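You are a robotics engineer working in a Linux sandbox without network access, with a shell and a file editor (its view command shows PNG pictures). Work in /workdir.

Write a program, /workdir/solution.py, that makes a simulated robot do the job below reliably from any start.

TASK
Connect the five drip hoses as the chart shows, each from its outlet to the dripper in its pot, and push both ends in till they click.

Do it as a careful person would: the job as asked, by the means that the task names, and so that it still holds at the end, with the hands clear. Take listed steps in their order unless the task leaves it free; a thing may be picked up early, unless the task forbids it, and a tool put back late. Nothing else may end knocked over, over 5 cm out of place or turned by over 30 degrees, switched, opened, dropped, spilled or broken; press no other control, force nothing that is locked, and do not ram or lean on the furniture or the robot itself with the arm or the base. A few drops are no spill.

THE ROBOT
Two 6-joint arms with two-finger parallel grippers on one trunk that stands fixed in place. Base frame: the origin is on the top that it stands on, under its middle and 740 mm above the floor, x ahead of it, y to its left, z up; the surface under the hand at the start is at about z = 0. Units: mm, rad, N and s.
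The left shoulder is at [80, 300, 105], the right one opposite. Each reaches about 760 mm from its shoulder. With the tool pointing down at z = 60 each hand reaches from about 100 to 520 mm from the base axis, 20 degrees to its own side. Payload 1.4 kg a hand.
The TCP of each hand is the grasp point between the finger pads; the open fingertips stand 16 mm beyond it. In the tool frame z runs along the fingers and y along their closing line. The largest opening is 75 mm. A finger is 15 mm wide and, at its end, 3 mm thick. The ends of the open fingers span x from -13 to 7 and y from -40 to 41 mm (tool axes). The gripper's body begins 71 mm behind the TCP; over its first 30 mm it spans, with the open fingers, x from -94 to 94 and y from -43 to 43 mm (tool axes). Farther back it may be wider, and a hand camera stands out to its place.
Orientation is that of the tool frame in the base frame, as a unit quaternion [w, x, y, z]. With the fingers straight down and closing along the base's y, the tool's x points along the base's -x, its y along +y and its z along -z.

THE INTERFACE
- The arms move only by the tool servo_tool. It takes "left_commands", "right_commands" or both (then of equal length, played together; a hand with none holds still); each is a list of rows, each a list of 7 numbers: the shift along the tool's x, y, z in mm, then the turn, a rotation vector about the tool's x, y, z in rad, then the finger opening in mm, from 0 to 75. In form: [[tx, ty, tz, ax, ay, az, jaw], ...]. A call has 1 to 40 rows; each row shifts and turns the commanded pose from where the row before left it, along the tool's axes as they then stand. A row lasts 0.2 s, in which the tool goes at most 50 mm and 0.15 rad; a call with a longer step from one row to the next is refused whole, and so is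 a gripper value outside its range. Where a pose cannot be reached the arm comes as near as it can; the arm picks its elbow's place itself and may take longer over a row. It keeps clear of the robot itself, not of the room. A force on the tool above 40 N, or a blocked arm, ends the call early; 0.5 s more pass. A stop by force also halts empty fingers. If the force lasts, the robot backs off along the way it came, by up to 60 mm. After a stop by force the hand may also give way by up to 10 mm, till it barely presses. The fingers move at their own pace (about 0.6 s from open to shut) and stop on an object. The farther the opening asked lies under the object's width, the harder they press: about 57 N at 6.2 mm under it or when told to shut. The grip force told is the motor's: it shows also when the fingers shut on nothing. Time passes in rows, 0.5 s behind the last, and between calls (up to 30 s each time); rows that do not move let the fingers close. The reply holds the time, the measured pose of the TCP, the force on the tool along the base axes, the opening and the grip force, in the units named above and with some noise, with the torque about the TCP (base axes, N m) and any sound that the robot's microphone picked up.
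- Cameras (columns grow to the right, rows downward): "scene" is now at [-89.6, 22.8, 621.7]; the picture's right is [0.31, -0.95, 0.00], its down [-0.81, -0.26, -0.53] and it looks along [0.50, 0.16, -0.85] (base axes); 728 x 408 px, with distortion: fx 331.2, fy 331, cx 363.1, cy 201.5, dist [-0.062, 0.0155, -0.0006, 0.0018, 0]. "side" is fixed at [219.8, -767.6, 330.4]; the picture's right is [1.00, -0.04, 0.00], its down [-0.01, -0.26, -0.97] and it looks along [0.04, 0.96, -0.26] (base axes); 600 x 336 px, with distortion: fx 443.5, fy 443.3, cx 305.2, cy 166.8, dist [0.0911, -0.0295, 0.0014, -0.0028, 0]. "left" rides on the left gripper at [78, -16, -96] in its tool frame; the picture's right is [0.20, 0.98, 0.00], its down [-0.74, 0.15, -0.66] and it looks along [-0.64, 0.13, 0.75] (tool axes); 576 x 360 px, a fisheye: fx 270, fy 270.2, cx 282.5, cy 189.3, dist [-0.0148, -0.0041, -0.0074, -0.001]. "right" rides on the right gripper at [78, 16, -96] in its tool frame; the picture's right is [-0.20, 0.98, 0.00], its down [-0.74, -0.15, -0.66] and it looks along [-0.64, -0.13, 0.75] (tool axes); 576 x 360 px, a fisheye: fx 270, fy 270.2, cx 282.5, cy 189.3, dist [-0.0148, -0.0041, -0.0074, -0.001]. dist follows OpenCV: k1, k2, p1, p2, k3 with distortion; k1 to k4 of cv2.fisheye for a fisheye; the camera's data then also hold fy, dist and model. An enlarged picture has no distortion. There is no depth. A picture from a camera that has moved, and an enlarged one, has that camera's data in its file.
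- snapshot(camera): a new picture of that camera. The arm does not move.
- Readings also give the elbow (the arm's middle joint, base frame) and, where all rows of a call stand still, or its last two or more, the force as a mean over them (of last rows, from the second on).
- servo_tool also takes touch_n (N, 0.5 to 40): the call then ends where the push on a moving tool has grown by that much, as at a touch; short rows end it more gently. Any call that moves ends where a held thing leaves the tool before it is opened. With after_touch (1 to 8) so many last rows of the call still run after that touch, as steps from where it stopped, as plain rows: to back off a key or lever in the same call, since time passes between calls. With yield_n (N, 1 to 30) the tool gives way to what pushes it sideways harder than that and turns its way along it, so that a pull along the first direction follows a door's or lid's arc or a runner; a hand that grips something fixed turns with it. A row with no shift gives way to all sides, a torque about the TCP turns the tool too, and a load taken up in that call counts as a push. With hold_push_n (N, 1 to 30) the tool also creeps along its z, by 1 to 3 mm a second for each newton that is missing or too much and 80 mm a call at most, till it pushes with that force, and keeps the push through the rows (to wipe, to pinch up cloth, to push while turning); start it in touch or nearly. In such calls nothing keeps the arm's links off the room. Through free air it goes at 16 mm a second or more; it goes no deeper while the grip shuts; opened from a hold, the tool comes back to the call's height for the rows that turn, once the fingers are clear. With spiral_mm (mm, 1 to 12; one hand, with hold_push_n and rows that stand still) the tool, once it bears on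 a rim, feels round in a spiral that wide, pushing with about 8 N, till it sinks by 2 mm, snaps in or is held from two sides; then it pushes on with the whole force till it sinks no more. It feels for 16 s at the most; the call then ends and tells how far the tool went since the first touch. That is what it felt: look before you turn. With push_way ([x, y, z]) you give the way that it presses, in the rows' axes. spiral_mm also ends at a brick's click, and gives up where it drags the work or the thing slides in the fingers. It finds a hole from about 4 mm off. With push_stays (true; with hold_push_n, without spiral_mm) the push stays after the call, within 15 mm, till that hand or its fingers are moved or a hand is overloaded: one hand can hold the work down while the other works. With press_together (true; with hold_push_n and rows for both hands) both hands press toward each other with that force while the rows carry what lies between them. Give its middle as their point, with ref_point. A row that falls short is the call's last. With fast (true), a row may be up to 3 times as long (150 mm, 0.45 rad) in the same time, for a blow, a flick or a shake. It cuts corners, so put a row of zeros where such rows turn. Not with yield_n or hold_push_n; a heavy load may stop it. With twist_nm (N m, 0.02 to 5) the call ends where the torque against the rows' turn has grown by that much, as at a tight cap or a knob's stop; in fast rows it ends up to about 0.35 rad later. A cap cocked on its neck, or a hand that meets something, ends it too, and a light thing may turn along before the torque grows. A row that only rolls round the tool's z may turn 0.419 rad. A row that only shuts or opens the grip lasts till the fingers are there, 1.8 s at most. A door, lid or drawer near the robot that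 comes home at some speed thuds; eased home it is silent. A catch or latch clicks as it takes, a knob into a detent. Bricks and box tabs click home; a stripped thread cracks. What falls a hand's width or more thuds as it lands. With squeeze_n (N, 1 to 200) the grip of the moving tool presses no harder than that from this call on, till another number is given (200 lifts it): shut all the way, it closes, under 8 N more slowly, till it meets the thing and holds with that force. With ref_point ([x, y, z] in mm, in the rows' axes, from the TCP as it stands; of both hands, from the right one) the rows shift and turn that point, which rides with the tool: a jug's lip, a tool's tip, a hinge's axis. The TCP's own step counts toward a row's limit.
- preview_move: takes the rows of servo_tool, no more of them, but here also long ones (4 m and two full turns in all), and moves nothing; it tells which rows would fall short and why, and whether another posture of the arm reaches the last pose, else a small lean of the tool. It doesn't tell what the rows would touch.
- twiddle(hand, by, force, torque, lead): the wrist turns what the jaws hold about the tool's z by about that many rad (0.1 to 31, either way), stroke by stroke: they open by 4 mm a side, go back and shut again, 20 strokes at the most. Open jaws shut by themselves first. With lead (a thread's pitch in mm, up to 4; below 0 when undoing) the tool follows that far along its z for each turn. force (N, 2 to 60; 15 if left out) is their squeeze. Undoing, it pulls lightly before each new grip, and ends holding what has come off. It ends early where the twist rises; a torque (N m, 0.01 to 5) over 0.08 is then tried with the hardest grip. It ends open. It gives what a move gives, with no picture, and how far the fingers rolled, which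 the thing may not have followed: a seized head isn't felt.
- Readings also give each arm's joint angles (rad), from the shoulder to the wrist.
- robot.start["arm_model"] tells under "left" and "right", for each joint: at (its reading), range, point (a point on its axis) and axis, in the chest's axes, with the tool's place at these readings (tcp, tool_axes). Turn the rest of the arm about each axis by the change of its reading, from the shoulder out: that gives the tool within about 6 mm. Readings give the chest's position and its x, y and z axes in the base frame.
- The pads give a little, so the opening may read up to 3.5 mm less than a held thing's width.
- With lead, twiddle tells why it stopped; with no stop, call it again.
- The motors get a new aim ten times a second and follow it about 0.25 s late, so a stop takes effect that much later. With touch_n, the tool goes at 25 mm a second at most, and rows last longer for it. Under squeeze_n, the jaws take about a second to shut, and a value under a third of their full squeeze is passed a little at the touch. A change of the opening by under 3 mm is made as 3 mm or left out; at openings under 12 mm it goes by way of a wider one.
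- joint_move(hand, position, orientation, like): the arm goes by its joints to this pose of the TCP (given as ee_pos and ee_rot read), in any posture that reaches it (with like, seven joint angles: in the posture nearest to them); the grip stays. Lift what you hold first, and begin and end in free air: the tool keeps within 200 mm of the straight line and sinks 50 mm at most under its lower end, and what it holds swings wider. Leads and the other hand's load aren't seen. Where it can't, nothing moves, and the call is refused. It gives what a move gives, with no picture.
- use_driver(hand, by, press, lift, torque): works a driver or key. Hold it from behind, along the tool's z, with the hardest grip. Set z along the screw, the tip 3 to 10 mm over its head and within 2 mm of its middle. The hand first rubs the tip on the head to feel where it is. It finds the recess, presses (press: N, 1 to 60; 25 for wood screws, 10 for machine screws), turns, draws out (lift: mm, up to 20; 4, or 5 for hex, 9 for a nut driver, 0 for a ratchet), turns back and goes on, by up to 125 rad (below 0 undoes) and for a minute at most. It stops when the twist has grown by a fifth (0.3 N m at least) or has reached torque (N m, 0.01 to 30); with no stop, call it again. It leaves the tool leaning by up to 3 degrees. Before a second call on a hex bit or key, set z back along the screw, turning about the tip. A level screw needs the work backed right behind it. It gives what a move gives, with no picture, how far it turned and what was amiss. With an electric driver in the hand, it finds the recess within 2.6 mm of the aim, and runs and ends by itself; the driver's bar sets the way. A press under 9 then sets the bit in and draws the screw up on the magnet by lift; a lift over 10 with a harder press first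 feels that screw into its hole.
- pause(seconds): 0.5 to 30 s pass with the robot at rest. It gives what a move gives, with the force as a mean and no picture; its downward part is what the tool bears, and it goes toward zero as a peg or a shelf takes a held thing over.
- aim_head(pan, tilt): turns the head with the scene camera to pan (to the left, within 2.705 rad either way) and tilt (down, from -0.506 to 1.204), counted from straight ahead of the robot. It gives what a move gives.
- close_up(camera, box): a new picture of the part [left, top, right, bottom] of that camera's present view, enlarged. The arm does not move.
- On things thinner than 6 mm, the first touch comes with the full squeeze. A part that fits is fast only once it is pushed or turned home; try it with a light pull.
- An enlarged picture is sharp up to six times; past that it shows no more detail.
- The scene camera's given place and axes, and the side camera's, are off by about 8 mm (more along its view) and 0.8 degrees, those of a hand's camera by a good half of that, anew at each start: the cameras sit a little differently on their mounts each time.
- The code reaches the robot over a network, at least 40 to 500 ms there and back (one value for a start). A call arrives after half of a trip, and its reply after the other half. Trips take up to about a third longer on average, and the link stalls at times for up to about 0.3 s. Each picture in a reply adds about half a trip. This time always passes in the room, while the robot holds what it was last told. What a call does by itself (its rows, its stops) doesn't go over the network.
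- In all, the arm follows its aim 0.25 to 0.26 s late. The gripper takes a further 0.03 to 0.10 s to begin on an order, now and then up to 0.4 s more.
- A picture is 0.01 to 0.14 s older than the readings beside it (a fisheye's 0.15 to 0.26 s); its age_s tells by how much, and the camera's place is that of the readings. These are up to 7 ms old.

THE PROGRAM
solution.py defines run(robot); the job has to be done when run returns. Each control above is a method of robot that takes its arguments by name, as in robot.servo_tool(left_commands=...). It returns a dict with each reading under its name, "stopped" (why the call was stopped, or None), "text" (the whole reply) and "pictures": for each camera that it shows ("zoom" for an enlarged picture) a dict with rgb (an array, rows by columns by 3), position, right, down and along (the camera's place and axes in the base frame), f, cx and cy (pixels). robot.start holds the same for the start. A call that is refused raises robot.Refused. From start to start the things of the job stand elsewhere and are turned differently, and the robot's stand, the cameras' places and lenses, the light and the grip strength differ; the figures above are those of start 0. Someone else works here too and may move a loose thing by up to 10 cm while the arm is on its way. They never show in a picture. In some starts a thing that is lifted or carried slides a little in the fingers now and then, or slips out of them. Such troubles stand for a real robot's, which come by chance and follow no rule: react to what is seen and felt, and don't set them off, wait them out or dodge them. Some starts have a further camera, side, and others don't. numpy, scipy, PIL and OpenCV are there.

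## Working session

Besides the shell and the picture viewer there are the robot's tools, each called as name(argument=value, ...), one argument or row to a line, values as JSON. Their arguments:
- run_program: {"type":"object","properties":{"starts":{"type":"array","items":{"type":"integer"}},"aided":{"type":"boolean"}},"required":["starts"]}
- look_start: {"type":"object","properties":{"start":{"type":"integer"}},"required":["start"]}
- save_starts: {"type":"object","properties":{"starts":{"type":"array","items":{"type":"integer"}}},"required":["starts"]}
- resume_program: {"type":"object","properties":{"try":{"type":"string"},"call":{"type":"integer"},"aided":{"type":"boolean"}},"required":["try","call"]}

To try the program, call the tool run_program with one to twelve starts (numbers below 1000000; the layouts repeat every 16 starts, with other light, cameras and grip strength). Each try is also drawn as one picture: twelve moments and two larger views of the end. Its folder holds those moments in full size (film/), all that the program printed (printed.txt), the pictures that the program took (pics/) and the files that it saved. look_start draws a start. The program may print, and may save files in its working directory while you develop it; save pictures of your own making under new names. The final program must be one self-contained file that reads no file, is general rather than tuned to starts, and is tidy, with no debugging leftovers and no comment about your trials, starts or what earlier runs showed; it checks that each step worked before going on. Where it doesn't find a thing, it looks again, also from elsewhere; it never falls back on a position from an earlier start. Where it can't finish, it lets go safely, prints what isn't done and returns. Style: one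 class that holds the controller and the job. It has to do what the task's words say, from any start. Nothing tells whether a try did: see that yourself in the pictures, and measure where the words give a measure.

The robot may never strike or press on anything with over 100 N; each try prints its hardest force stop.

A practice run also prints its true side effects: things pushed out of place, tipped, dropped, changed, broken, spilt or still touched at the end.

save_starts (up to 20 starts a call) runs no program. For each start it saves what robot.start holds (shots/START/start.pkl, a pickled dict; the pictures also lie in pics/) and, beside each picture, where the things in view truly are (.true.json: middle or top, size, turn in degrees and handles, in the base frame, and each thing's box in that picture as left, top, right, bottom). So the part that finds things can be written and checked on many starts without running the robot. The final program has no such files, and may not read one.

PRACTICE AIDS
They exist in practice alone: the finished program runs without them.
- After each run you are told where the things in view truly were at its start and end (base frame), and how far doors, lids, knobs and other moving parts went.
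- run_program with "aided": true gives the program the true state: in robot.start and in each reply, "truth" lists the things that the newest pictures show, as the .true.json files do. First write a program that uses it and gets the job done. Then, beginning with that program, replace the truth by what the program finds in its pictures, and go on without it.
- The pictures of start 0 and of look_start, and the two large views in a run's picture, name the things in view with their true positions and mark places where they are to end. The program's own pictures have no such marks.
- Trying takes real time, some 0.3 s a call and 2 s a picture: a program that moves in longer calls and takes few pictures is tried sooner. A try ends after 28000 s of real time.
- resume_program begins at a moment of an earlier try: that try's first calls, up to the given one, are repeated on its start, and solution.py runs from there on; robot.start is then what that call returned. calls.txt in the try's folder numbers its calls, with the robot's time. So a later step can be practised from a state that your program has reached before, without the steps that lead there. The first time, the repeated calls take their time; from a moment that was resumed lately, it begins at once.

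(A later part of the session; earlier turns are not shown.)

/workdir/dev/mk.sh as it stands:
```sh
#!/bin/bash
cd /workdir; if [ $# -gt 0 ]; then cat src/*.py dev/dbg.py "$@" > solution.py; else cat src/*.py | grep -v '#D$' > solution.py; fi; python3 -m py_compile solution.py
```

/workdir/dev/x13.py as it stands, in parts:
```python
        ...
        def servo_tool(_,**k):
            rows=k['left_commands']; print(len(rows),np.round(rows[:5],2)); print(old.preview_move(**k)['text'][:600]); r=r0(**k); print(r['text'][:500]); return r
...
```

View /workdir/runs/065_start386/film.png

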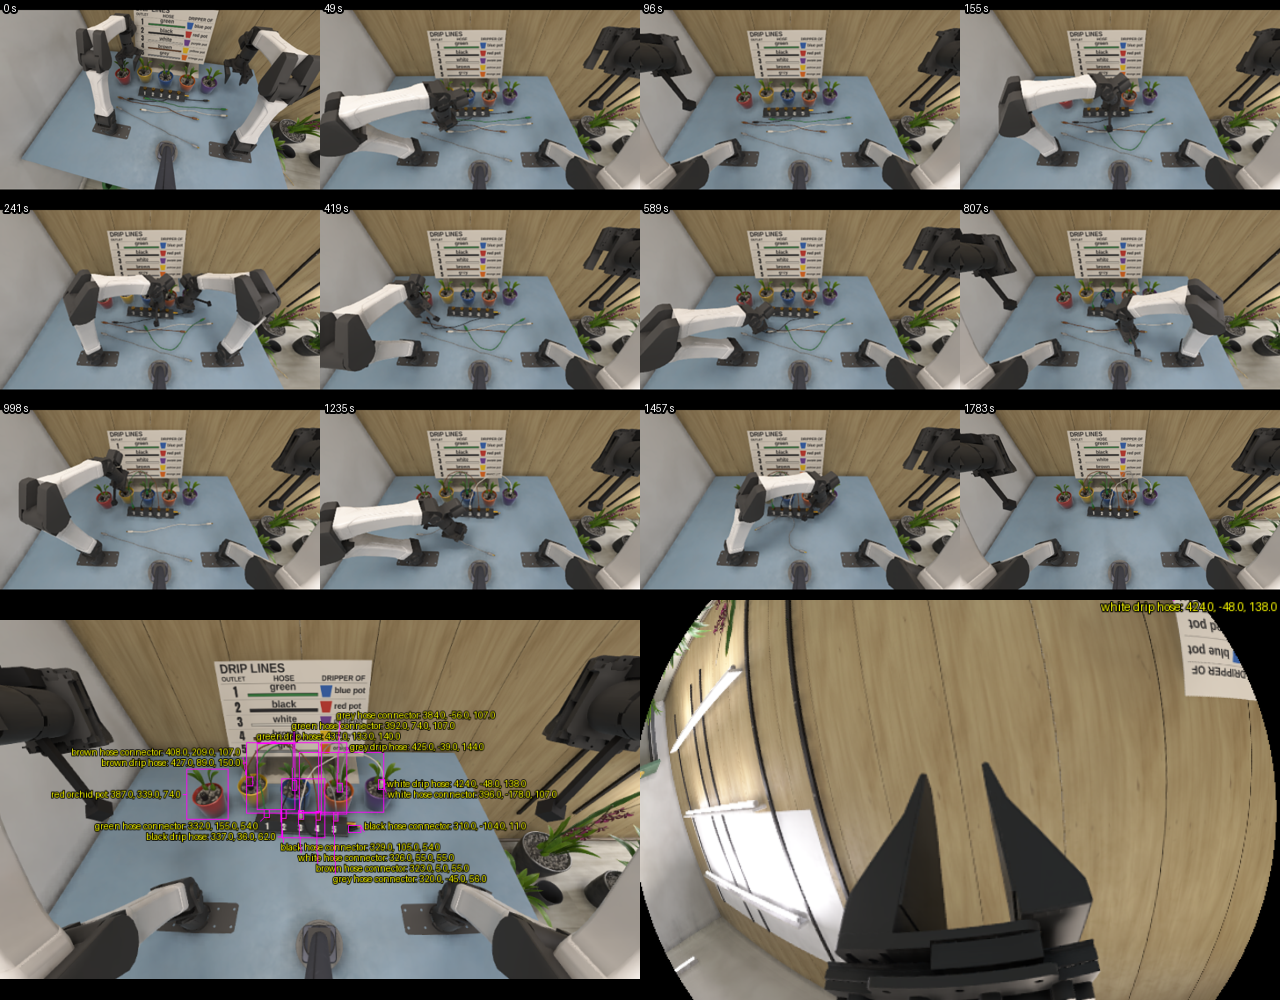

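```bash
cd /workdir; sed -n 5,110p runs/065_start386/log.txt | cut -c1-220; sed -n 104,116p runs/065_start386/calls.txt | cut -c1-250
```

```text
[60 106] NOTE snag black [311.3 -60.6   6. ]
[60 106] green -2000 [(273, 165, 88, 1.08, 32), (285, -282, -85, 1.05, 0)]
[60 106] black -1000 [(323, -182, -80, 0.97, 0), (252, 256, 90, 0.93, 75)]
[60 106] white 22 [(197, 164, 94, 0.99, 0), (246, -279, -84, 0.93, 0)]
[60 106] brown 0 [(198, -125, -95, 1.09, 0), (249, 319, 80, 0.99, 0)]
[60 106] grey 0 [(57, -132, -106, 1.03, 0), (182, 301, 73, 0.92, 0)]
[60 106] == green left MOVE [268.6  99.3   6. ] 5.0 [130.    9.5   6. ] 44
[62 117] seen [ -0. -50.   0.] 0.0 0.86 clutter 0.0
[64 119] seen [-0.  0.  0.] 0.0 1.00 clutter 0.0
[71 126] down off [-2.2  0.3 -3.6] w 15.9 F [0.1, -0.6, 1.4]
[72 128] shut 7.2 off [-2.5  0.6 -4.9] w 3.0 F [-0.6, 0.0, 0.2]
[84 148] digits [ 0. -0.  0.]
[86 148] NOTE snag black [311.3 -60.6   6. ]
[86 148] green 0 [(272, -245, -62, 0.99, 0), (222, 79, 33, 0.97, 70)]
[86 148] black -1000 [(323, -182, -80, 0.98, 0), (252, 255, 89, 0.93, 70)]
[86 148] white 50 [(197, 164, 94, 1.0, 22), (246, -279, -84, 0.92, 0)]
[86 148] brown 8 [(249, 319, 80, 0.98, 0), (198, -124, -95, 0.95, 25)]
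[86 148] grey 0 [(57, -132, -106, 1.03, 0), (182, 301, 73, 0.92, 0)]
[86 148] == black right MOVE [ 313.6 -116.3    6. ] 5.0 [ 235.  -185.5    6. ] 59
[88 155] socket [ 4.3  1.5 -4.3] 0.47
[92 160] hold off [-0.9 -0.3  1.9] w 30.1 F [-1.7, -0.2, 1.5]
[94 163] lifting 6 off [-4.2 -0.4  4.1] w 18.4 F [-0.6, 1.0, -16.1]
[95 164] lifting 8 off [-3.8 -0.   4.4] w 18.4 F [-2.6, 2.0, -17.0]
[96 165] lifting 10 off [-4.2 -1.2  4.7] w 18.4 F [-2.8, 3.1, -17.7]
[97 166] lifting 12 off [-3.3 -0.3  5.2] w 18.4 F [-2.0, 2.4, -18.5]
[98 167] lifting 14 off [-3.8 -1.9  7.2] w 18.4 F [-1.6, 3.4, -18.8]
[99 168] lifting 16 off [-2.6 -2.5  9.1] w 18.4 F [-3.3, 4.9, -19.2]
[100 169] lifting 18 off [-0.  -5.3 12.7] w 18.4 F [-1.2, 2.4, -19.4]
[101 169] lifting 20 off [ 3.  -8.9 18.9] w 18.4 F [-0.4, 1.1, -18.7]
[104 175] seen [5.  4.2 0. ] 0.0 1.00 clutter 0.0
[111 181] down off [-0.5 -1.9 -4.8] w 15.4 F [-0.8, -0.2, 0.7]
[112 181] !! servo_tool stopped in row 1 (right hand): the held thing left the tool; the commanded pose is now the measured one None
[113 184] shut 58.6 off [-0.6 -1.7 -4.8] w 1.4 F [-0.2, -0.1, 1.3]
[114 184] !! servo_tool stopped in row 2 (right hand): the held thing left the tool; the commanded pose is now the measured one None
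[114 186] set down off [ -5.5 -12.2   3.1] w 18.4 F [0.4, -0.7, -2.2]
[114 186] FAIL The black hose it was not taken cleanly
[125 205] digits [ -1.3 -11.1   0. ]
[127 205] NOTE snag black [ 310.6 -110.4    6. ]
[127 205] green 0 [(272, -245, -62, 0.99, 0), (222, 79, 33, 0.98, 70)]
[127 205] black -1000 [(323, -183, -79, 0.97, 0), (252, 256, 88, 0.88, 80)]
[127 205] white 52 [(197, 164, 94, 1.0, 18), (246, -279, -84, 0.93, 0)]
[127 205] brown 8 [(249, 319, 80, 0.98, 0), (198, -125, -95, 0.95, 33)]
[127 205] grey 0 [(57, -132, -106, 1.03, 0), (182, 301, 73, 0.92, 0)]
[127 205] == black right MOVE [ 316.  -143.2    6. ] 5.0 [ 250.  -215.5    6. ] 60
[129 213] socket [ 3.9  1.1 -4.1] 0.48
[134 219] hold off [-0.3  0.8  1.5] w 30.4 F [-2.4, 2.8, 0.8]
[136 222] lifting 6 off [-3.7 -0.7  3.6] w 18.4 F [-2.2, 6.7, -15.7]
[137 223] lifting 8 off [-3.3 -0.5  4.8] w 18.4 F [2.5, -2.6, -15.0]
[138 224] lifting 10 off [-3.8 -0.9  5.3] w 18.4 F [-2.3, 5.3, -18.7]
[139 225] lifting 12 off [-3.9 -0.9  7.4] w 18.4 F [-3.5, 5.6, -19.5]
[140 226] lifting 14 off [-3.6 -1.2  8.1] w 18.4 F [-1.4, 2.7, -18.2]
[141 227] lifting 16 off [-2.5 -2.5  9.7] w 18.4 F [-1.9, 2.7, -19.3]
[142 227] lifting 18 off [ 1.1 -6.1 13.5] w 18.4 F [-0.2, 1.0, -17.7]
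[143 228] lifting 20 off [ 3.5 -9.  18.6] w 18.4 F [3.9, -2.8, -16.4]
[146 233] seen [ 5.  -2.7  0. ] 0.0 1.00 clutter 0.0
[151 238] down off [-1.  -1.3 -5.1] w 16.1 F [0.2, -0.3, 0.8]
[152 238] !! servo_tool stopped in row 2 (right hand): the held thing left the tool; the commanded pose is now the measured one None
[153 240] !! servo_tool stopped in row 2 (right hand): the held thing left the tool; the commanded pose is now the measured one None
[154 243] shut 57.7 off [-0.7 -1.9 -5.7] w 1.2 F [1.9, 0.4, 0.3]
[155 243] !! servo_tool stopped in row 2 (right hand): the held thing left the tool; the commanded pose is now the measured one None
[155 244] set down off [ -4.1 -11.8   2.4] w 18.4 F [1.3, 0.1, -1.7]
[155 244] FAIL The black hose it was not taken cleanly
[166 265] digits [ -1.6 -10.8   0. ]
[168 265] NOTE snag black [ 310.  -120.5    6. ]
[168 265] green 0 [(272, -245, -62, 0.99, 0), (222, 79, 33, 0.98, 69)]
[168 265] black -1000 [(322, -182, -77, 0.96, 0), (252, 258, 87, 0.87, 102)]
[168 265] white 49 [(197, 164, 94, 1.01, 20), (246, -279, -84, 0.93, 0)]
[168 265] brown 8 [(249, 319, 81, 0.98, 0), (198, -124, -95, 0.95, 25)]
[168 265] grey 0 [(57, -132, -106, 1.03, 0), (182, 301, 73, 0.91, 0)]
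[168 265] == black left MOVE [257.  135.8   6. ] 5.0 [220.  219.5   6. ] -75
[170 296] socket [ 4.6  1.1 -4.5] 0.47
[174 300] hold off [0.2 0.4 2.2] w 29.9 F [0.5, 0.0, 2.4]
[176 303] lifting 6 off [-3.3  1.6  4.7] w 18.4 F [-1.6, -1.4, -14.3]
[177 304] lifting 8 off [-2.9  1.6  6.2] w 18.4 F [2.2, 4.0, -13.1]
[178 305] lifting 10 off [-2.2  1.4  6.7] w 18.4 F [0.8, 1.9, -15.3]
[179 306] lifting 12 off [-1.4  2.2  9.5] w 18.4 F [-1.3, -0.7, -15.3]
[180 307] lifting 14 off [-1.6  3.  11.5] w 18.4 F [1.3, 1.0, -13.7]
[181 308] lifting 16 off [-0.1  2.8 12.9] w 18.4 F [3.1, 3.7, -15.7]
[182 308] lifting 18 off [ 2.5  3.1 16. ] w 18.4 F [0.8, 1.2, -15.6]
[185 313] seen [ 4.6 -4.5  0. ] 0.0 0.99 clutter 0.0
[191 319] down off [-2.7  0.6 -6.9] w 15.4 F [-2.2, 2.8, -0.9]
[192 319] !! servo_tool stopped in row 2 (left hand): the held thing left the tool; the commanded pose is now the measured one None
[193 322] shut 10.3 off [-2.2  0.8 -6.9] w 3.0 F [0.5, -0.2, 0.1]
[199 331] drawn off [-5.1 -0.2  2.8] w 18.4 F [0.5, 0.7, -6.9]
[201 334] set down off [ 2.6 -0.6  2.9] w 18.4 F [2.1, 2.6, -3.8]
[208 344] !! short right hand out of reach, approached as far as the arm can: row 1 (row 1: the arm can't take that pose from this posture; short by 0.0 mm and 0.052 rad)
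[208 345] NOTE resync [0. 0. 0. 0. 0. 0.] 0.0
[213 353] digits [ 1.4 -2.3  0. ]
[215 353] NOTE snag black [302.  -90.2   6. ]
[215 353] green 0 [(272, -245, -62, 0.99, 0), (223, 80, 33, 0.98, 63)]
[215 353] black -1000 []
[215 353] white 51 [(197, 164, 94, 1.02, 29), (246, -279, -84, 0.93, 0)]
[215 353] brown 23 [(249, 319, 80, 1.0, 20), (198, -124, -95, 0.95, 25)]
[215 353] grey 0 [(57, -132, -106, 1.03, 0), (182, 301, 73, 0.92, 0)]
[216 353] digits [ 1.4 -2.3  0. ]
[236 410] NOTE snag black [302.  -90.2   6. ]
[236 410] green 0 [(222, 81, 34, 1.15, 69), (272, -249, -63, 1.12, 0)]
[236 410] black -1000 [(275, 310, 48, 0.96, 46), (335, 43, -100, 0.86, 0)]
[236 410] white 53 [(198, 165, 92, 1.09, 25), (247, -283, -85, 1.0, 0)]
[236 410] brown 24 [(251, 322, 82, 1.08, 14), (205, -128, -96, 1.05, 126)]
[236 410] grey 0 [(57, -132, -106, 1.03, 0), (185, 302, 70, 0.95, 0)]
[236 410] == black left MOVE [275.  310.5   6. ] 12.0 [215.  324.5   6. ] 90
[238 419] FAIL The black hose it is not where it was seen
[243 426] digits [ 1.4 -2.3  0. ]
[245 426] NOTE snag black [301.9 -90.8   6. ]
[245 426] green 0 [(272, -245, -62, 0.99, 0), (223, 80, 33, 0.98, 64)]
104 174.7 s snapshot
105 174.9 s preview_move
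106 176.2 s servo_tool
107 177.0 s servo_tool
108 177.9 s servo_tool
109 178.7 s servo_tool
110 179.6 s servo_tool
111 181.0 s servo_tool
112 182.1 s servo_tool
113 184.3 s servo_tool
114 185.7 s servo_tool
115 186.6 s servo_tool
116 188.0 s servo_tool
```

```bash
cd /workdir; grep -h -E ' shut .* w [0-4]\.[0-9] ' runs/0[3-6]*/log.txt | awk '{print $4, $(NF-4)}' | sort -k2,2n | awk '{printf "%s/%s ", $1,$2}' | fold -w 200; echo; grep -c 'not taken cleanly' runs/0[4-6]*/log.txt | grep -v ':0'; cat tmp/show.py; ls runs/065_start386 runs/065_start386/pics | head -40
```

```text
off/0.0 off/0.0 off/0.0 off/0.0 off/0.0 off/0.0 off/0.0 off/0.0 off/0.0 off/0.0 off/0.0 off/0.0 off/0.0 off/0.0 off/0.6 off/0.9 57.8/1.1 off/1.1 off/1.1 57.7/1.2 51.2/1.4 58.6/1.4 off/1.4 off/1.4 off/
1.5 off/1.5 off/1.5 off/1.6 off/1.6 off/1.6 off/1.6 off/1.6 off/1.6 off/1.7 off/1.7 off/1.7 off/1.8 off/1.8 off/1.8 off/1.8 off/1.8 off/1.9 off/1.9 off/1.9 off/1.9 off/1.9 off/2.0 off/2.0 off/2.0 off/
2.0 off/2.0 off/2.2 58.2/2.3 off/2.3 off/2.3 off/2.3 off/2.4 off/2.4 off/2.4 53.8/2.5 off/2.5 off/2.5 off/2.5 off/2.5 off/2.5 16.3/2.8 off/2.8 8.7/2.9 10.3/3.0 10.5/3.0 10.8/3.0 11.2/3.0 11.5/3.0 11.6
/3.0 11.9/3.0 7.2/3.0 9.1/3.0 9.6/3.0 10.4/3.1 10.8/3.1 10.8/3.1 11.1/3.1 11.3/3.1 11.5/3.1 11.8/3.1 6.3/3.1 6.8/3.1 6.8/3.1 7.2/3.1 7.7/3.1 8.0/3.1 8.1/3.1 8.2/3.1 8.3/3.1 8.3/3.1 8.4/3.1 9.0/3.1 off
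/3.1 6.7/3.2 7.1/3.2 7.4/3.2 7.5/3.2 7.7/3.2 7.9/3.2 8.0/3.2 8.1/3.2 8.1/3.2 8.2/3.2 8.6/3.2 8.8/3.2 9.0/3.2 9.0/3.2 9.5/3.2 9.6/3.2 9.7/3.2 11.0/3.3 4.0/3.3 5.5/3.3 5.7/3.3 6.9/3.3 7.3/3.3 7.4/3.3 7.
5/3.3 7.5/3.3 7.5/3.3 7.6/3.3 7.6/3.3 8.1/3.3 8.3/3.3 8.4/3.3 8.7/3.3 8.8/3.3 9.0/3.3 10.2/3.4 10.3/3.4 15.8/3.4 5.3/3.4 6.2/3.4 6.4/3.4 6.6/3.4 7.0/3.4 7.1/3.4 7.1/3.4 7.2/3.4 7.3/3.4 7.4/3.4 7.6/3.4
 7.6/3.4 7.9/3.4 7.9/3.4 8.0/3.4 8.1/3.4 8.1/3.4 8.2/3.4 8.3/3.4 8.3/3.4 9.5/3.4 9.1/3.5 7.7/3.6 13.3/4.5 
runs/040_start126/log.txt:7
runs/046_start194/log.txt:4
runs/048_start194/log.txt:3
runs/052_start226/log.txt:1
runs/054_start225/log.txt:5
runs/055_start258/log.txt:3
runs/058_start280/log.txt:1
runs/062_start338/log.txt:1
runs/063_start325/log.txt:1
runs/063_start354/log.txt:1
runs/065_start386/log.txt:2
exec(open('/workdir/tmp/lib.py').read())
# usage: show.py run cols width tag1,tag2 [slice]
r=sorted(glob.glob('/workdir/runs/'+sys.argv[1]+'*'))[-1]; S=load_run(r); tags=sys.argv[4].split(','); W=int(sys.argv[3]); ims=[]
L=[s for s in S['shots'] if (s['zoom'] or s['tag']=='pick') and any(s['tag'].startswith(t) for t in tags)]
if len(sys.argv)>5: L=eval('L['+sys.argv[5]+']')
for s in L:
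    im=cv2.imread(s['file']); k=W/im.shape[1]; im=cv2.resize(im,None,fx=k,fy=k,interpolation=cv2.INTER_AREA)
    if s['cam']!='scene': im=im[::-1,::-1].copy()
    cv2.putText(im,'%d %s'%(s['n'],s['tag']),(3,14),0,.45,(0,255,255),1); ims.append(im)
sheet(ims,int(sys.argv[2]))
runs/065_start386:
calls.txt
film
film.png
log.txt
pics
printed.txt
solution.py
state.pkl

runs/065_start386/pics:
000_left.json
000_left.png
000_right.json
000_right.png
000_scene.json
000_scene.png
000_side.json
000_side.png
010_scene.json
010_scene.png
011_zoom.json
011_zoom.png
012_zoom.json
012_zoom.png
014_zoom.json
014_zoom.png
017_zoom.json
017_zoom.png
019_zoom.json
019_zoom.png
022_left.json
022_left.png
024_left.json
024_left.png
027_left.json
027_left.png
029_left.json
029_left.png
032_left.json
```

```bash
cd /workdir; cat dev/dbg.py; for f in runs/05[7-9]*/log.txt runs/06*/log.txt; do grep -A3 -B1 'left the tool' $f | grep -E 'left the tool|shut|FAIL|down' | cut -c1-110 | sed "s|^|${f:5:13} |" | sed 's/servo_tool stopped in//; s/; the comm.*//'; done | head -120
```

```text
# ---------------- development only ----------------
import pickle,time,traceback
np.set_printoptions(precision=1,suppress=True,linewidth=170)
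class Dbg(DripHoseJob):
    def __init__(s,robot):
        s.log=open('log.txt','w'); s.shots=[]; s.strays=[]; s.T={}; s.ncall=0
        class P:
            start=robot.start; Refused=robot.Refused
            def __getattr__(_,n):
                def f(**k):
                    r=getattr(robot,n)(**k); s.ncall+=1
                    if r.get('stopped') or r.get('heard'): s.say('!!',n,r.get('stopped'),r.get('heard'))
                    for l in r['text'].split('\n'):
                        if n=='servo_tool' and 'row ' in l and not r.get('stopped'): s.say('!! short',l[:300])
                    if 'truth' in r and r.get('pictures'): s.truth=r['truth']
                    return r
                return f
        if 'left' not in robot.start.get('pictures',{}) or 'arm_model' not in robot.start:
            d=pickle.load(open('/workdir/shots/0/start.pkl','rb')); robot.start['arm_model']=d['arm_model']; robot.start['pictures']=d['pictures']
            if 'left_ee_pos' not in robot.start: r=robot.pause(seconds=.5); robot.start.update({k:v for k,v in r.items() if k!='pictures'})
            robot.start['chest position']=robot.start.get('chest position',d['chest position'])
        super().__init__(P())
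    def restore(s,run,plugged=()):
        S=pickle.load(open(f'/workdir/runs/{run}/state.pkl','rb'))
        for a,b in zip(s.arms,S['arms']): vars(a).update({k:b[k] for k in ('shift','bias','sag','mount','eye','gaze')})
        s.head.mount=S['head']; s.manifold=S['manifold']; s.pots=S['pots']; s.hoses=S['hoses']; s.white=S['white']; s.chart_x=S['chart_x']
        for h in s.hoses:
            h.misses=[]; h.snag=None; h.is_clear=False; h.laid=[]; h.draws=0; h.lifts=0; h.setbacks=0; h.rank=0; h.pieces=[]
            for k in h.sockets: k.plugged=k.taken=k.name in plugged; k.failed=[]
        s.outlets=[h.sockets[0] for h in s.hoses]
        for a in s.arms:
            if abs(s.joints(a)-PARKED).max()<.05: a.command=PARKED; a.parked=True
        s.aim_head()
        for a in s.arms: s.take(a)
    def note(s,arm,tag,goal,at=None):
        p,R=s.pose(arm); at=GRASP if at is None else at
        s.say(tag,'off',p+R@at-goal,'w',s.reply[arm.name+'_grip_width'],'F',s.reply[arm.name+'_wrist_force'])
    def say(s,*a):
        print('[%d %.0f]'%(s.ncall,s.reply['t']),*a,file=s.log,flush=True)
        s.nfail=getattr(s,'nfail',0)+(a[0]=='FAIL'); s.nstep=getattr(s,'nstep',0)+(a[0]=='==')
        if a[0]=='==' and (s.nfail>=getattr(s,'maxfail',7) or s.nstep>26): raise KeyError('dev abort')
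    def take(s,camera,box=None):
        v,q=super().take(camera,box); c=s.corrected(camera,v,q)
        s.shots.append(dict(n=s.ncall,cam=camera.name,zoom=box is not None,raw={k:x for k,x in vars(v).items() if k!='rgb'},q=q,place=c.place,axes=c.axes,tool=None if q is None else s.pose(camera,q),truth=getattr(s,'truth',None),tag=getattr(s,'tag','')))
        return v,q
    def adjust(s,*a):
        pickle.dump((a[0],[(c.name,vars(v),q) for c,v,q in a[1]],[(f[0].name,vars(f[1]),*f[2:]) for f in a[2]]),open('adjust.pkl','wb')) if getattr(s,'keep',0) else 0
        t=time.process_time(); super().adjust(*a); s.say('adjust %.1fs'%(time.process_time()-t),'head',s.head.mount[:3],s.head.mount[3:]/DEG,'manifold',s.manifold.place)
        for m in s.arms: s.say(m.name,m.shift,m.bias/DEG,m.sag*1000,m.mount[:3],m.mount[3:]/DEG)
    def dump(s):
        pickle.dump(dict(strays=s.strays,shots=s.shots,arms=[{k:v for k,v in vars(a).items() if k!='view'} for a in s.arms],head=s.head.mount,manifold=s.manifold,pots=s.pots,hoses=s.hoses,white=s.white,chart_x=s.chart_x),open('state.pkl','wb'))
    def conns(s,colour=None): return [t for t in s.truth if t['name'].endswith('connector') and (colour is None or t['name'].startswith(colour))]
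    def true(s,arm,go=True):
        if not go or not hasattr(s,'truth'): return ''
        s.take(arm); p,R=s.pose(arm); g=p+R@GRASP
        return [(t['tilt'],t['centre']) for t in s.conns() if length(np.array(t['centre'])-g)<30]
058_start277/ [278 417] down off [-0.7 -0.1 -2.8] w 15.3 F [-0.4, -2.2, 3.9]
058_start277/ [279 417] !!  row 2 (right hand): the held thing left the tool
058_start277/ [280 420] shut 11.1 off [ 1. -0. -3.] w 3.1 F [-0.3, 0.4, 0.7]
058_start280/ [324 533] down off [-1.6 -0.8 -4.2] w 14.9 F [-0.9, -1.0, 1.6]
058_start280/ [325 533] !!  row 2 (right hand): the held thing left the tool
058_start280/ [326 538] shut 51.2 off [-2.  -0.1 -3.8] w 1.4 F [-1.6, -0.8, 0.2]
058_start280/ [326 538] FAIL The black hose it was not taken cleanly
058_start280/ [327 538] !!  row 1 (right hand): the held thing left the tool
058_start280/ [327 538] FAIL Backing away the right arm stopped: stopped in row 1 (right hand): the held thing left the tool
058_start288/ [359 576] down off [-1.   1.5 -2.6] w 15.0 F [-1.5, 0.8, 8.3]
058_start288/ [360 576] !!  row 2 (left hand): the held thing left the tool
058_start288/ [361 579] shut 11.3 off [-2.6  0.9 -2. ] w 3.1 F [-0.1, 0.0, 1.4]
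058_start306/ [212 326] down off [ 0.  -2.1 -6.6] w 15.0 F [-0.7, -1.7, 3.0]
058_start306/ [213 326] !!  row 2 (right hand): the held thing left the tool
058_start306/ [214 330] shut 8.6 off [-0.4 -1.7 -6.3] w 3.2 F [-0.6, 1.7, -0.3]
058_start306/ [215 330] !!  row 1 (right hand): the held thing left the tool
058_start306/ [215 330] FAIL The grey hose the right arm stopped: stopped in row 1 (right hand): the held thing left the too
060_start309/ [250 391] down off [-1.6 -0.  -3.7] w 14.9 F [-2.1, -1.1, 2.3]
060_start309/ [251 391] !!  row 2 (right hand): the held thing left the tool
060_start309/ [252 395] shut 6.3 off [-2.  -0.9 -3.5] w 3.1 F [-2.0, -0.5, 0.8]
060_start309/ [513 804] down off [-2.3  2.2 -4.3] w 14.9 F [-1.8, 1.3, 4.8]
060_start309/ [514 804] !!  row 1 (left hand): the held thing left the tool
060_start309/ [515 808] shut 9.0 off [-4.4  0.6 -3.7] w 3.1 F [0.1, -0.1, -0.1]
060_start311/ [469 810] down off [-3.4 -0.9 -6.1] w 15.0 F [-2.7, -2.3, 2.5]
060_start311/ [470 810] !!  row 3 (right hand): the held thing left the tool
060_start311/ [471 812] !!  row 2 (right hand): the held thing left the tool
060_start311/ [472 816] shut 5.7 off [-6.5 -0.5 -5.7] w 3.3 F [-1.7, -1.1, -0.5]
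061_start319/ [216 340] down off [-1.4 -1.2 -4.8] w 15.1 F [-0.4, 0.2, 3.4]
061_start319/ [217 340] !!  row 5 (right hand): the held thing left the tool
061_start319/ [218 343] shut 10.8 off [-1.7 -2.5 -4.3] w 3.1 F [-0.9, 0.6, 0.6]
061_start320/ [224 376] down off [-2.6  2.1 -4.8] w 15.0 F [-2.7, 0.4, 4.8]
061_start320/ [225 376] !!  row 5 (left hand): the held thing left the tool
061_start320/ [226 378] !!  row 1 (left hand): the held thing left the tool
061_start320/ [227 381] shut 16.3 off [-3.6  2.3 -4.4] w 2.8 F [1.0, 0.6, 0.1]
061_start320/ [228 383] FAIL The brown hose it slipped out of the left hand
061_start320/ [378 629] down off [-0.6  2.4 -2.9] w 15.0 F [-0.8, 1.5, 7.2]
061_start320/ [379 629] !!  row 3 (left hand): the held thing left the tool
061_start320/ [380 632] shut 7.9 off [-2.1  2.1 -2.6] w 3.2 F [-0.4, 0.4, 0.3]
062_start321/ [226 428] down off [-1.2  2.  -1.8] w 15.4 F [-0.7, -0.7, 8.7]
062_start321/ [227 428] !!  row 2 (left hand): the held thing left the tool
062_start321/ [228 432] shut 9.6 off [ 0.6  2.6 -1.3] w 3.2 F [-0.2, 0.5, 0.5]
062_start322/ [342 618] down off [-0.8  0.6 -3.1] w 15.4 F [0.0, 2.8, 4.0]
062_start322/ [343 618] !!  row 2 (left hand): the held thing left the tool
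062_start322/ [344 622] shut 11.5 off [-1.1  0.9 -2.1] w 3.0 F [-0.5, -1.8, 0.9]
062_start338/ [115 177] down off [-2.  -2.6 -6.2] w 15.6 F [-1.5, -0.1, 0.2]
062_start338/ [116 177] !!  row 2 (right hand): the held thing left the tool
062_start338/ [117 179] !!  row 1 (right hand): the held thing left the tool
062_start338/ [118 182] shut 57.8 off [-1.8 -2.2 -6.8] w 1.1 F [0.3, -0.1, 0.0]
062_start338/ [119 182] !!  row 2 (right hand): the held thing left the tool
062_start338/ [119 183] set down off [ -4.2 -12.6   2.7] w 18.2 F [0.5, -0.1, -0.2]
062_start338/ [119 183] FAIL The black hose it was not taken cleanly
062_start338/ [120 183] !!  row 1 (right hand): the held thing left the tool
062_start338/ [120 185] FAIL Backing away the right arm stopped: stopped in row 1 (right hand): the held thing left the tool
062_start338/ [185 280] down off [-0.4  1.8 -2.7] w 15.6 F [-0.9, 3.1, 4.2]
062_start338/ [186 280] !!  row 4 (left hand): the held thing left the tool
062_start338/ [187 283] shut 10.5 off [-0.6  1.  -2.2] w 3.0 F [-0.1, 0.0, 0.2]
063_start324/ [409 739] down off [-0.7 -0.7 -4.4] w 15.1 F [-1.5, -0.3, 2.8]
063_start324/ [410 739] !!  row 2 (right hand): the held thing left the tool
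063_start324/ [411 742] shut 8.1 off [-0.5 -1.  -4.2] w 3.2 F [-0.4, -0.3, 0.8]
063_start354/ [70 134] down off [-2.3  2.7 -7.9] w 15.6 F [-0.7, 1.8, 1.6]
063_start354/ [71 134] !!  row 2 (left hand): the held thing left the tool
063_start354/ [72 137] shut 11.8 off [-2.4  3.2 -7.6] w 3.1 F [0.8, 0.0, 0.3]
063_start370/ [72 130] down off [-1.4  3.6 -7.8] w 15.2 F [-1.2, -0.2, 1.6]
063_start370/ [73 130] !!  row 4 (left hand): the held thing left the tool
063_start370/ [74 133] shut 4.0 off [-1.8  2.8 -7.4] w 3.3 F [0.3, 0.2, 0.6]
063_start370/ [117 188] down off [-1.3 -0.6 -6. ] w 15.2 F [-1.9, -1.2, 0.4]
063_start370/ [118 188] !!  row 2 (right hand): the held thing left the tool
063_start370/ [119 190] shut 11.2 off [-2.  -0.9 -7.2] w 3.0 F [-0.7, -0.8, -0.5]
063_start370/ [572 889] down off [-0.8  0.2 -0.3] w 15.2 F [-0.6, 4.0, 3.3]
063_start370/ [573 889] !!  row 3 (left hand): the held thing left the tool
063_start370/ [574 892] shut 9.0 off [-1.7  0.2  0.2] w 3.3 F [-0.4, -0.7, -0.3]
065_start386/ [111 181] down off [-0.5 -1.9 -4.8] w 15.4 F [-0.8, -0.2, 0.7]
065_start386/ [112 181] !!  row 1 (right hand): the held thing left the tool
065_start386/ [113 184] shut 58.6 off [-0.6 -1.7 -4.8] w 1.4 F [-0.2, -0.1, 1.3]
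065_start386/ [114 184] !!  row 2 (right hand): the held thing left the tool
065_start386/ [114 186] set down off [ -5.5 -12.2   3.1] w 18.4 F [0.4, -0.7, -2.2]
065_start386/ [114 186] FAIL The black hose it was not taken cleanly
065_start386/ [151 238] down off [-1.  -1.3 -5.1] w 16.1 F [0.2, -0.3, 0.8]
065_start386/ [152 238] !!  row 2 (right hand): the held thing left the tool
065_start386/ [153 240] !!  row 2 (right hand): the held thing left the tool
065_start386/ [154 243] shut 57.7 off [-0.7 -1.9 -5.7] w 1.2 F [1.9, 0.4, 0.3]
065_start386/ [155 243] !!  row 2 (right hand): the held thing left the tool
065_start386/ [155 244] set down off [ -4.1 -11.8   2.4] w 18.4 F [1.3, 0.1, -1.7]
065_start386/ [155 244] FAIL The black hose it was not taken cleanly
065_start386/ [191 319] down off [-2.7  0.6 -6.9] w 15.4 F [-2.2, 2.8, -0.9]
065_start386/ [192 319] !!  row 2 (left hand): the held thing left the tool
065_start386/ [193 322] shut 10.3 off [-2.2  0.8 -6.9] w 3.0 F [0.5, -0.2, 0.1]
065_start386/ [201 334] set down off [ 2.6 -0.6  2.9] w 18.4 F [2.1, 2.6, -3.8]
065_start386/ [710 1228] down off [-0.3  1.7 -3.4] w 15.0 F [-1.1, 3.5, 5.5]
065_start386/ [711 1228] !!  row 3 (left hand): the held thing left the tool
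065_start386/ [712 1232] shut 10.8 off [ 0.4 -0.1 -2.9] w 3.0 F [0.6, 0.7, -0.2]
065_start389/ [244 408] down off [-1.5  0.  -4.2] w 14.9 F [-2.2, -1.5, 0.3]
065_start389/ [245 408] !!  row 3 (right hand): the held thing left the tool
065_start389/ [246 411] shut 10.4 off [-1.1  0.1 -4. ] w 3.1 F [0.2, 0.1, 0.3]
```

```bash
cd /workdir; cat > dev/x8.py <<'E'
def run(robot):
    def show(tag,r): print(tag,'%.1f'%r['t'],r['right_grip_width'],r['right_grasp_force'],(r.get('stopped') or '')[11:50])
    def rows(j,n,**k): return robot.servo_tool(right_commands=[[0]*6+[j]]*n,**k)
    show('start',robot.start)
    for i in range(6):
        r=rows(2.0,5); show('pinch',r)
        for _ in range(4): r=robot.pause(seconds=0.5); show('  p',r)
        r=rows(2.0,1); show('  again',r)
        r=robot.pause(seconds=0.5); show('  p',r)
        r=rows(15.5,4); show('open',r)
        if r['stopped']: r=rows(15.5,4); show('open',r)
E
dev/mk.sh dev/x8.py
```

```text
(no output)
```

resume_program(
  try="065_start386",
  call=111,
  aided=true,
)

```text
start 386: the program ran to its end; ended at 241 s after 48 calls; force stops 0; side effects: dl manifold is still touched; picture: runs/066_start386/film.png
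truly, at the start (base frame, mm): green drip hose middle [273.0, -61.0, 3.0]; green hose connector middle [276.0, 165.0, 6.0], turned -173.0 degrees; green hose connector middle [289.0, -287.0, 6.0], turned -174.0 degrees; black drip hose middle [292.0, 36.0, 3.0]; black hose connector middle [256.0, 257.0, 6.0], turned -177.0 degrees; black hose connector middle [328.0, -186.0, 6.0], turned -172.0 degrees; white drip hose middle [229.0, -59.0, 3.0]; white hose connector middle [200.0, 164.0, 6.0], turned -174.0 degrees; white hose connector middle [248.0, -283.0, 6.0], turned -172.0 degrees; brown drip hose middle [232.0, 95.0, 4.0]; brown hose connector middle [252.0, 320.0, 6.0], turned 174.0 degrees; brown hose connector middle [201.0, -128.0, 6.0], turned 177.0 degrees; grey drip hose middle [120.0, 84.0, 3.0]; grey hose connector middle [183.0, 301.0, 6.0], turned 163.0 degrees; grey hose connector middle [57.0, -134.0, 6.0], turned 163.0 degrees; red orchid pot middle [387.0, 339.0, 74.0], turned -90.0 degrees
truly, at the end (base frame, mm): green drip hose middle [170.0, -77.0, 6.0]; green hose connector middle [224.0, 79.0, 7.0], turned -63.0 degrees; green hose connector middle [275.0, -249.0, 6.0], turned -152.0 degrees; black drip hose middle [289.0, 36.0, 3.0]; black hose connector middle [256.0, 258.0, 6.0], turned 179.0 degrees; black hose connector middle [327.0, -186.0, 6.0], turned -170.0 degrees; white drip hose middle [228.0, -59.0, 3.0]; white hose connector middle [200.0, 164.0, 6.0], turned -178.0 degrees; white hose connector middle [248.0, -283.0, 6.0], turned -174.0 degrees; brown drip hose middle [220.0, 97.0, 4.0]; brown hose connector middle [252.0, 320.0, 6.0], turned 171.0 degrees; brown hose connector middle [201.0, -128.0, 6.0], turned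 175.0 degrees; grey drip hose middle [120.0, 84.0, 3.0]; grey hose connector middle [183.0, 301.0, 6.0], turned 163.0 degrees; grey hose connector middle [57.0, -134.0, 6.0], turned 163.0 degrees; drip manifold middle [316.0, 59.0, 25.0], turned -93.0 degrees
start 181.0 15.4 0.1 
pinch 182.1 3.0 13.5 row 1 (right hand): the held thing left
  p 183.2 1.4 57.9 
  p 184.4 3.5 4.1 
  p 185.5 3.0 15.0 
  p 186.7 3.0 15.0 
  again 187.5 3.0 15.0 
  p 188.7 3.0 14.2 
open 190.3 16.1 0.1 
pinch 191.9 2.3 29.5 row 3 (right hand): the held thing left
  p 193.1 1.4 57.3 
  p 194.2 3.5 3.9 
  p 195.3 1.4 57.9 
  p 196.5 3.5 3.5 
  again 197.9 2.8 32.4 row 1 (right hand): the held thing left
  p 199.0 1.4 58.3 
open 200.7 15.4 0.1 
pinch 202.3 1.4 58.5 row 1 (right hand): the held thing left
  p 203.4 3.5 3.9 
  p 204.6 3.5 3.1 
  p 205.8 1.6 45.9 
  p 207.0 3.5 4.5 
  again 208.0 3.5 3.9 row 1 (right hand): the held thing left
  p 209.1 1.4 57.7 
open 210.6 15.4 0.0 
pinch 212.2 1.4 58.0 row 2 (right hand): the held thing left
  p 213.3 3.5 3.9 
  p 214.5 1.4 57.8 
  p 215.6 1.4 58.2 
  p 216.8 3.5 4.5 
  again 218.1 3.0 14.7 
  p 219.3 3.0 15.1 
open 220.9 16.1 0.1 
pinch 222.4 3.5 3.5 row 1 (right hand): the held thing left
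  p 223.5 1.4 57.7 
  p 224.7 1.4 58.4 
  p 225.8 3.5 4.0 
  p 226.9 3.0 14.6 
  again 227.8 3.0 14.6 
  p 229.0 3.0 14.8 
open 230.6 16.1 0.0 
pinch 232.2 1.4 58.2 row 3 (right hand): the held thing left
  p 233.4 3.5 3.2 
  p 234.5 3.5 8.3 
  p 235.7 3.5 4.1 
  p 236.8 1.4 58.0 
  again 238.2 3.5 4.0 
  p 239.3 3.0 14.9 
open 241.0 16.1 0.0
```

```bash
cd /workdir; cat > dev/x8.py <<'E'
def run(robot):
    def show(r): return '%.1f/%.0f%s'%(r['right_grip_width'],r['right_grasp_force'],'!' if r.get('stopped') else '')
    def rows(j,n,**k): return robot.servo_tool(right_commands=[[0]*6+[j]]*n,**k)
    for j,sq in [(0,15),(0,20),(0,25),(0,30),(1.0,200),(0,200),(0,10)]:
      for i in range(3):
        L=[show(rows(j,5,squeeze_n=sq))]
        for _ in range(5): L.append(show(robot.pause(seconds=0.5)))
        L.append(show(rows(j,2)))
        L.append(show(robot.pause(seconds=0.5)))
        r=rows(15.5,4); L.append(show(r))
        if r['stopped']: r=rows(15.5,4)
        print(j,sq,*L)
E
dev/mk.sh dev/x8.py
```

```text
(no output)
```

resume_program(
  try="065_start386",
  call=111,
  aided=true,
)

```text
start 386: the program ran to its end; ended at 427 s after 189 calls; force stops 0; side effects: dl manifold was pushed out of place; dl manifold is still touched; picture: runs/067_start386/film.png
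truly, at the start (base frame, mm): green drip hose middle [273.0, -61.0, 3.0]; green hose connector middle [276.0, 165.0, 6.0], turned -173.0 degrees; green hose connector middle [289.0, -287.0, 6.0], turned -174.0 degrees; black drip hose middle [292.0, 36.0, 3.0]; black hose connector middle [256.0, 257.0, 6.0], turned -177.0 degrees; black hose connector middle [328.0, -186.0, 6.0], turned -172.0 degrees; white drip hose middle [229.0, -59.0, 3.0]; white hose connector middle [200.0, 164.0, 6.0], turned -174.0 degrees; white hose connector middle [248.0, -283.0, 6.0], turned -172.0 degrees; brown drip hose middle [232.0, 95.0, 4.0]; brown hose connector middle [252.0, 320.0, 6.0], turned 174.0 degrees; brown hose connector middle [201.0, -128.0, 6.0], turned 177.0 degrees; grey drip hose middle [120.0, 84.0, 3.0]; grey hose connector middle [183.0, 301.0, 6.0], turned 163.0 degrees; grey hose connector middle [57.0, -134.0, 6.0], turned 163.0 degrees; red orchid pot middle [387.0, 339.0, 74.0], turned -90.0 degrees
truly, at the end (base frame, mm): green drip hose middle [170.0, -77.0, 6.0]; green hose connector middle [224.0, 79.0, 7.0], turned -63.0 degrees; green hose connector middle [275.0, -249.0, 6.0], turned -152.0 degrees; black drip hose middle [287.0, 34.0, 3.0]; black hose connector middle [256.0, 258.0, 6.0], turned 178.0 degrees; black hose connector middle [327.0, -188.0, 6.0], turned -169.0 degrees; white drip hose middle [228.0, -59.0, 3.0]; white hose connector middle [200.0, 164.0, 6.0], turned -178.0 degrees; white hose connector middle [248.0, -283.0, 6.0], turned -174.0 degrees; brown drip hose middle [220.0, 97.0, 4.0]; brown hose connector middle [252.0, 320.0, 6.0], turned 171.0 degrees; brown hose connector middle [201.0, -128.0, 6.0], turned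 175.0 degrees; grey drip hose middle [120.0, 84.0, 3.0]; grey hose connector middle [183.0, 301.0, 6.0], turned 163.0 degrees; grey hose connector middle [57.0, -134.0, 6.0], turned 163.0 degrees; drip manifold middle [327.0, 59.0, 43.0], turned -87.0 degrees
0 15 2.8/19 2.8/19 2.8/18 2.8/19 2.8/19 2.8/19 2.8/18 2.8/18 15.9/0
0 15 0.9/56 0.9/57 0.9/56 0.9/56 0.9/56 0.9/57 0.9/57 0.9/56 15.9/0
0 15 0.0/39 0.0/39 0.0/38 0.0/38 0.0/39 0.0/39 0.0/38 0.0/39 15.9/0
0 20 0.0/45 0.0/45 0.0/45 0.0/45 0.0/45 0.0/45 0.0/45 0.0/45 15.9/0
0 20 2.3/22 2.3/21 2.3/21 2.3/22 2.3/21 2.3/21 2.3/22 2.3/22 15.4/0
0 20 2.5/23 2.5/23 2.5/23 2.5/23 2.5/23 2.5/23 2.5/23 2.5/23 15.4/0
0 25 2.3/28 2.3/28 2.3/28 2.3/28 2.3/28 2.3/28 2.3/28 2.3/28 15.4/0
0 25 2.3/31 2.3/31 2.3/30 2.3/30 2.3/30 2.3/31 2.3/30 2.3/31 15.4/0
0 25 2.3/29 2.3/29 2.3/29 2.3/30 2.3/29 2.3/30 2.3/29 2.3/30 15.4/0
0 30 2.3/31 2.3/30 2.3/30 2.3/31 2.3/31 2.3/30 2.3/31 2.3/30 15.4/0
0 30 2.3/31 2.3/30 2.3/30 2.3/31 2.3/31 2.3/31 2.3/31 2.3/31 15.2/0
0 30 1.8/31 1.8/31 1.8/31 1.8/32 1.8/32 1.8/32 1.8/31 1.8/31 15.9/0
1.0 200 0.9/58 0.9/58 0.9/58 0.9/58 0.9/58 0.9/58 0.9/58 0.9/58 15.9/0
1.0 200 0.9/58 0.9/58 0.9/58 0.9/58 0.9/58 0.9/57 0.9/58 0.9/58 15.9/0
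1.0 200 1.2/58 1.2/58 1.2/58 1.2/58 1.2/58 1.2/58 1.2/58 1.2/58 15.2/0
0 200 1.2/58 1.2/58 1.2/58 1.2/59 1.2/58 1.2/58 1.2/58 1.2/58 15.2/0
0 200 1.2/58 1.2/58 1.2/58 1.2/58 1.2/59 1.2/58 1.2/58 1.2/58 15.2/0
0 200 1.2/58 1.2/58 1.2/58 1.2/58 1.2/58 1.2/58 1.2/58 1.2/58 15.0/0
0 10 2.8/14 2.8/14 2.8/14 2.8/14 2.8/14 2.8/14 2.8/14 2.8/14 15.6/0
0 10 0.0/42 0.0/42 0.0/42 0.0/42 0.0/42 0.0/42 0.0/43 0.0/42 15.9/0
0 10 2.8/13 2.8/13 2.8/13 2.8/13 2.8/13 2.8/13 2.8/14 2.8/13 15.6/0
```

save_starts(
  starts=[386],
)

```text
shots/386: start.pkl, pics/000_scene.true.json, pics/000_right.true.json, pics/000_left.true.json, pics/000_side.true.json
```

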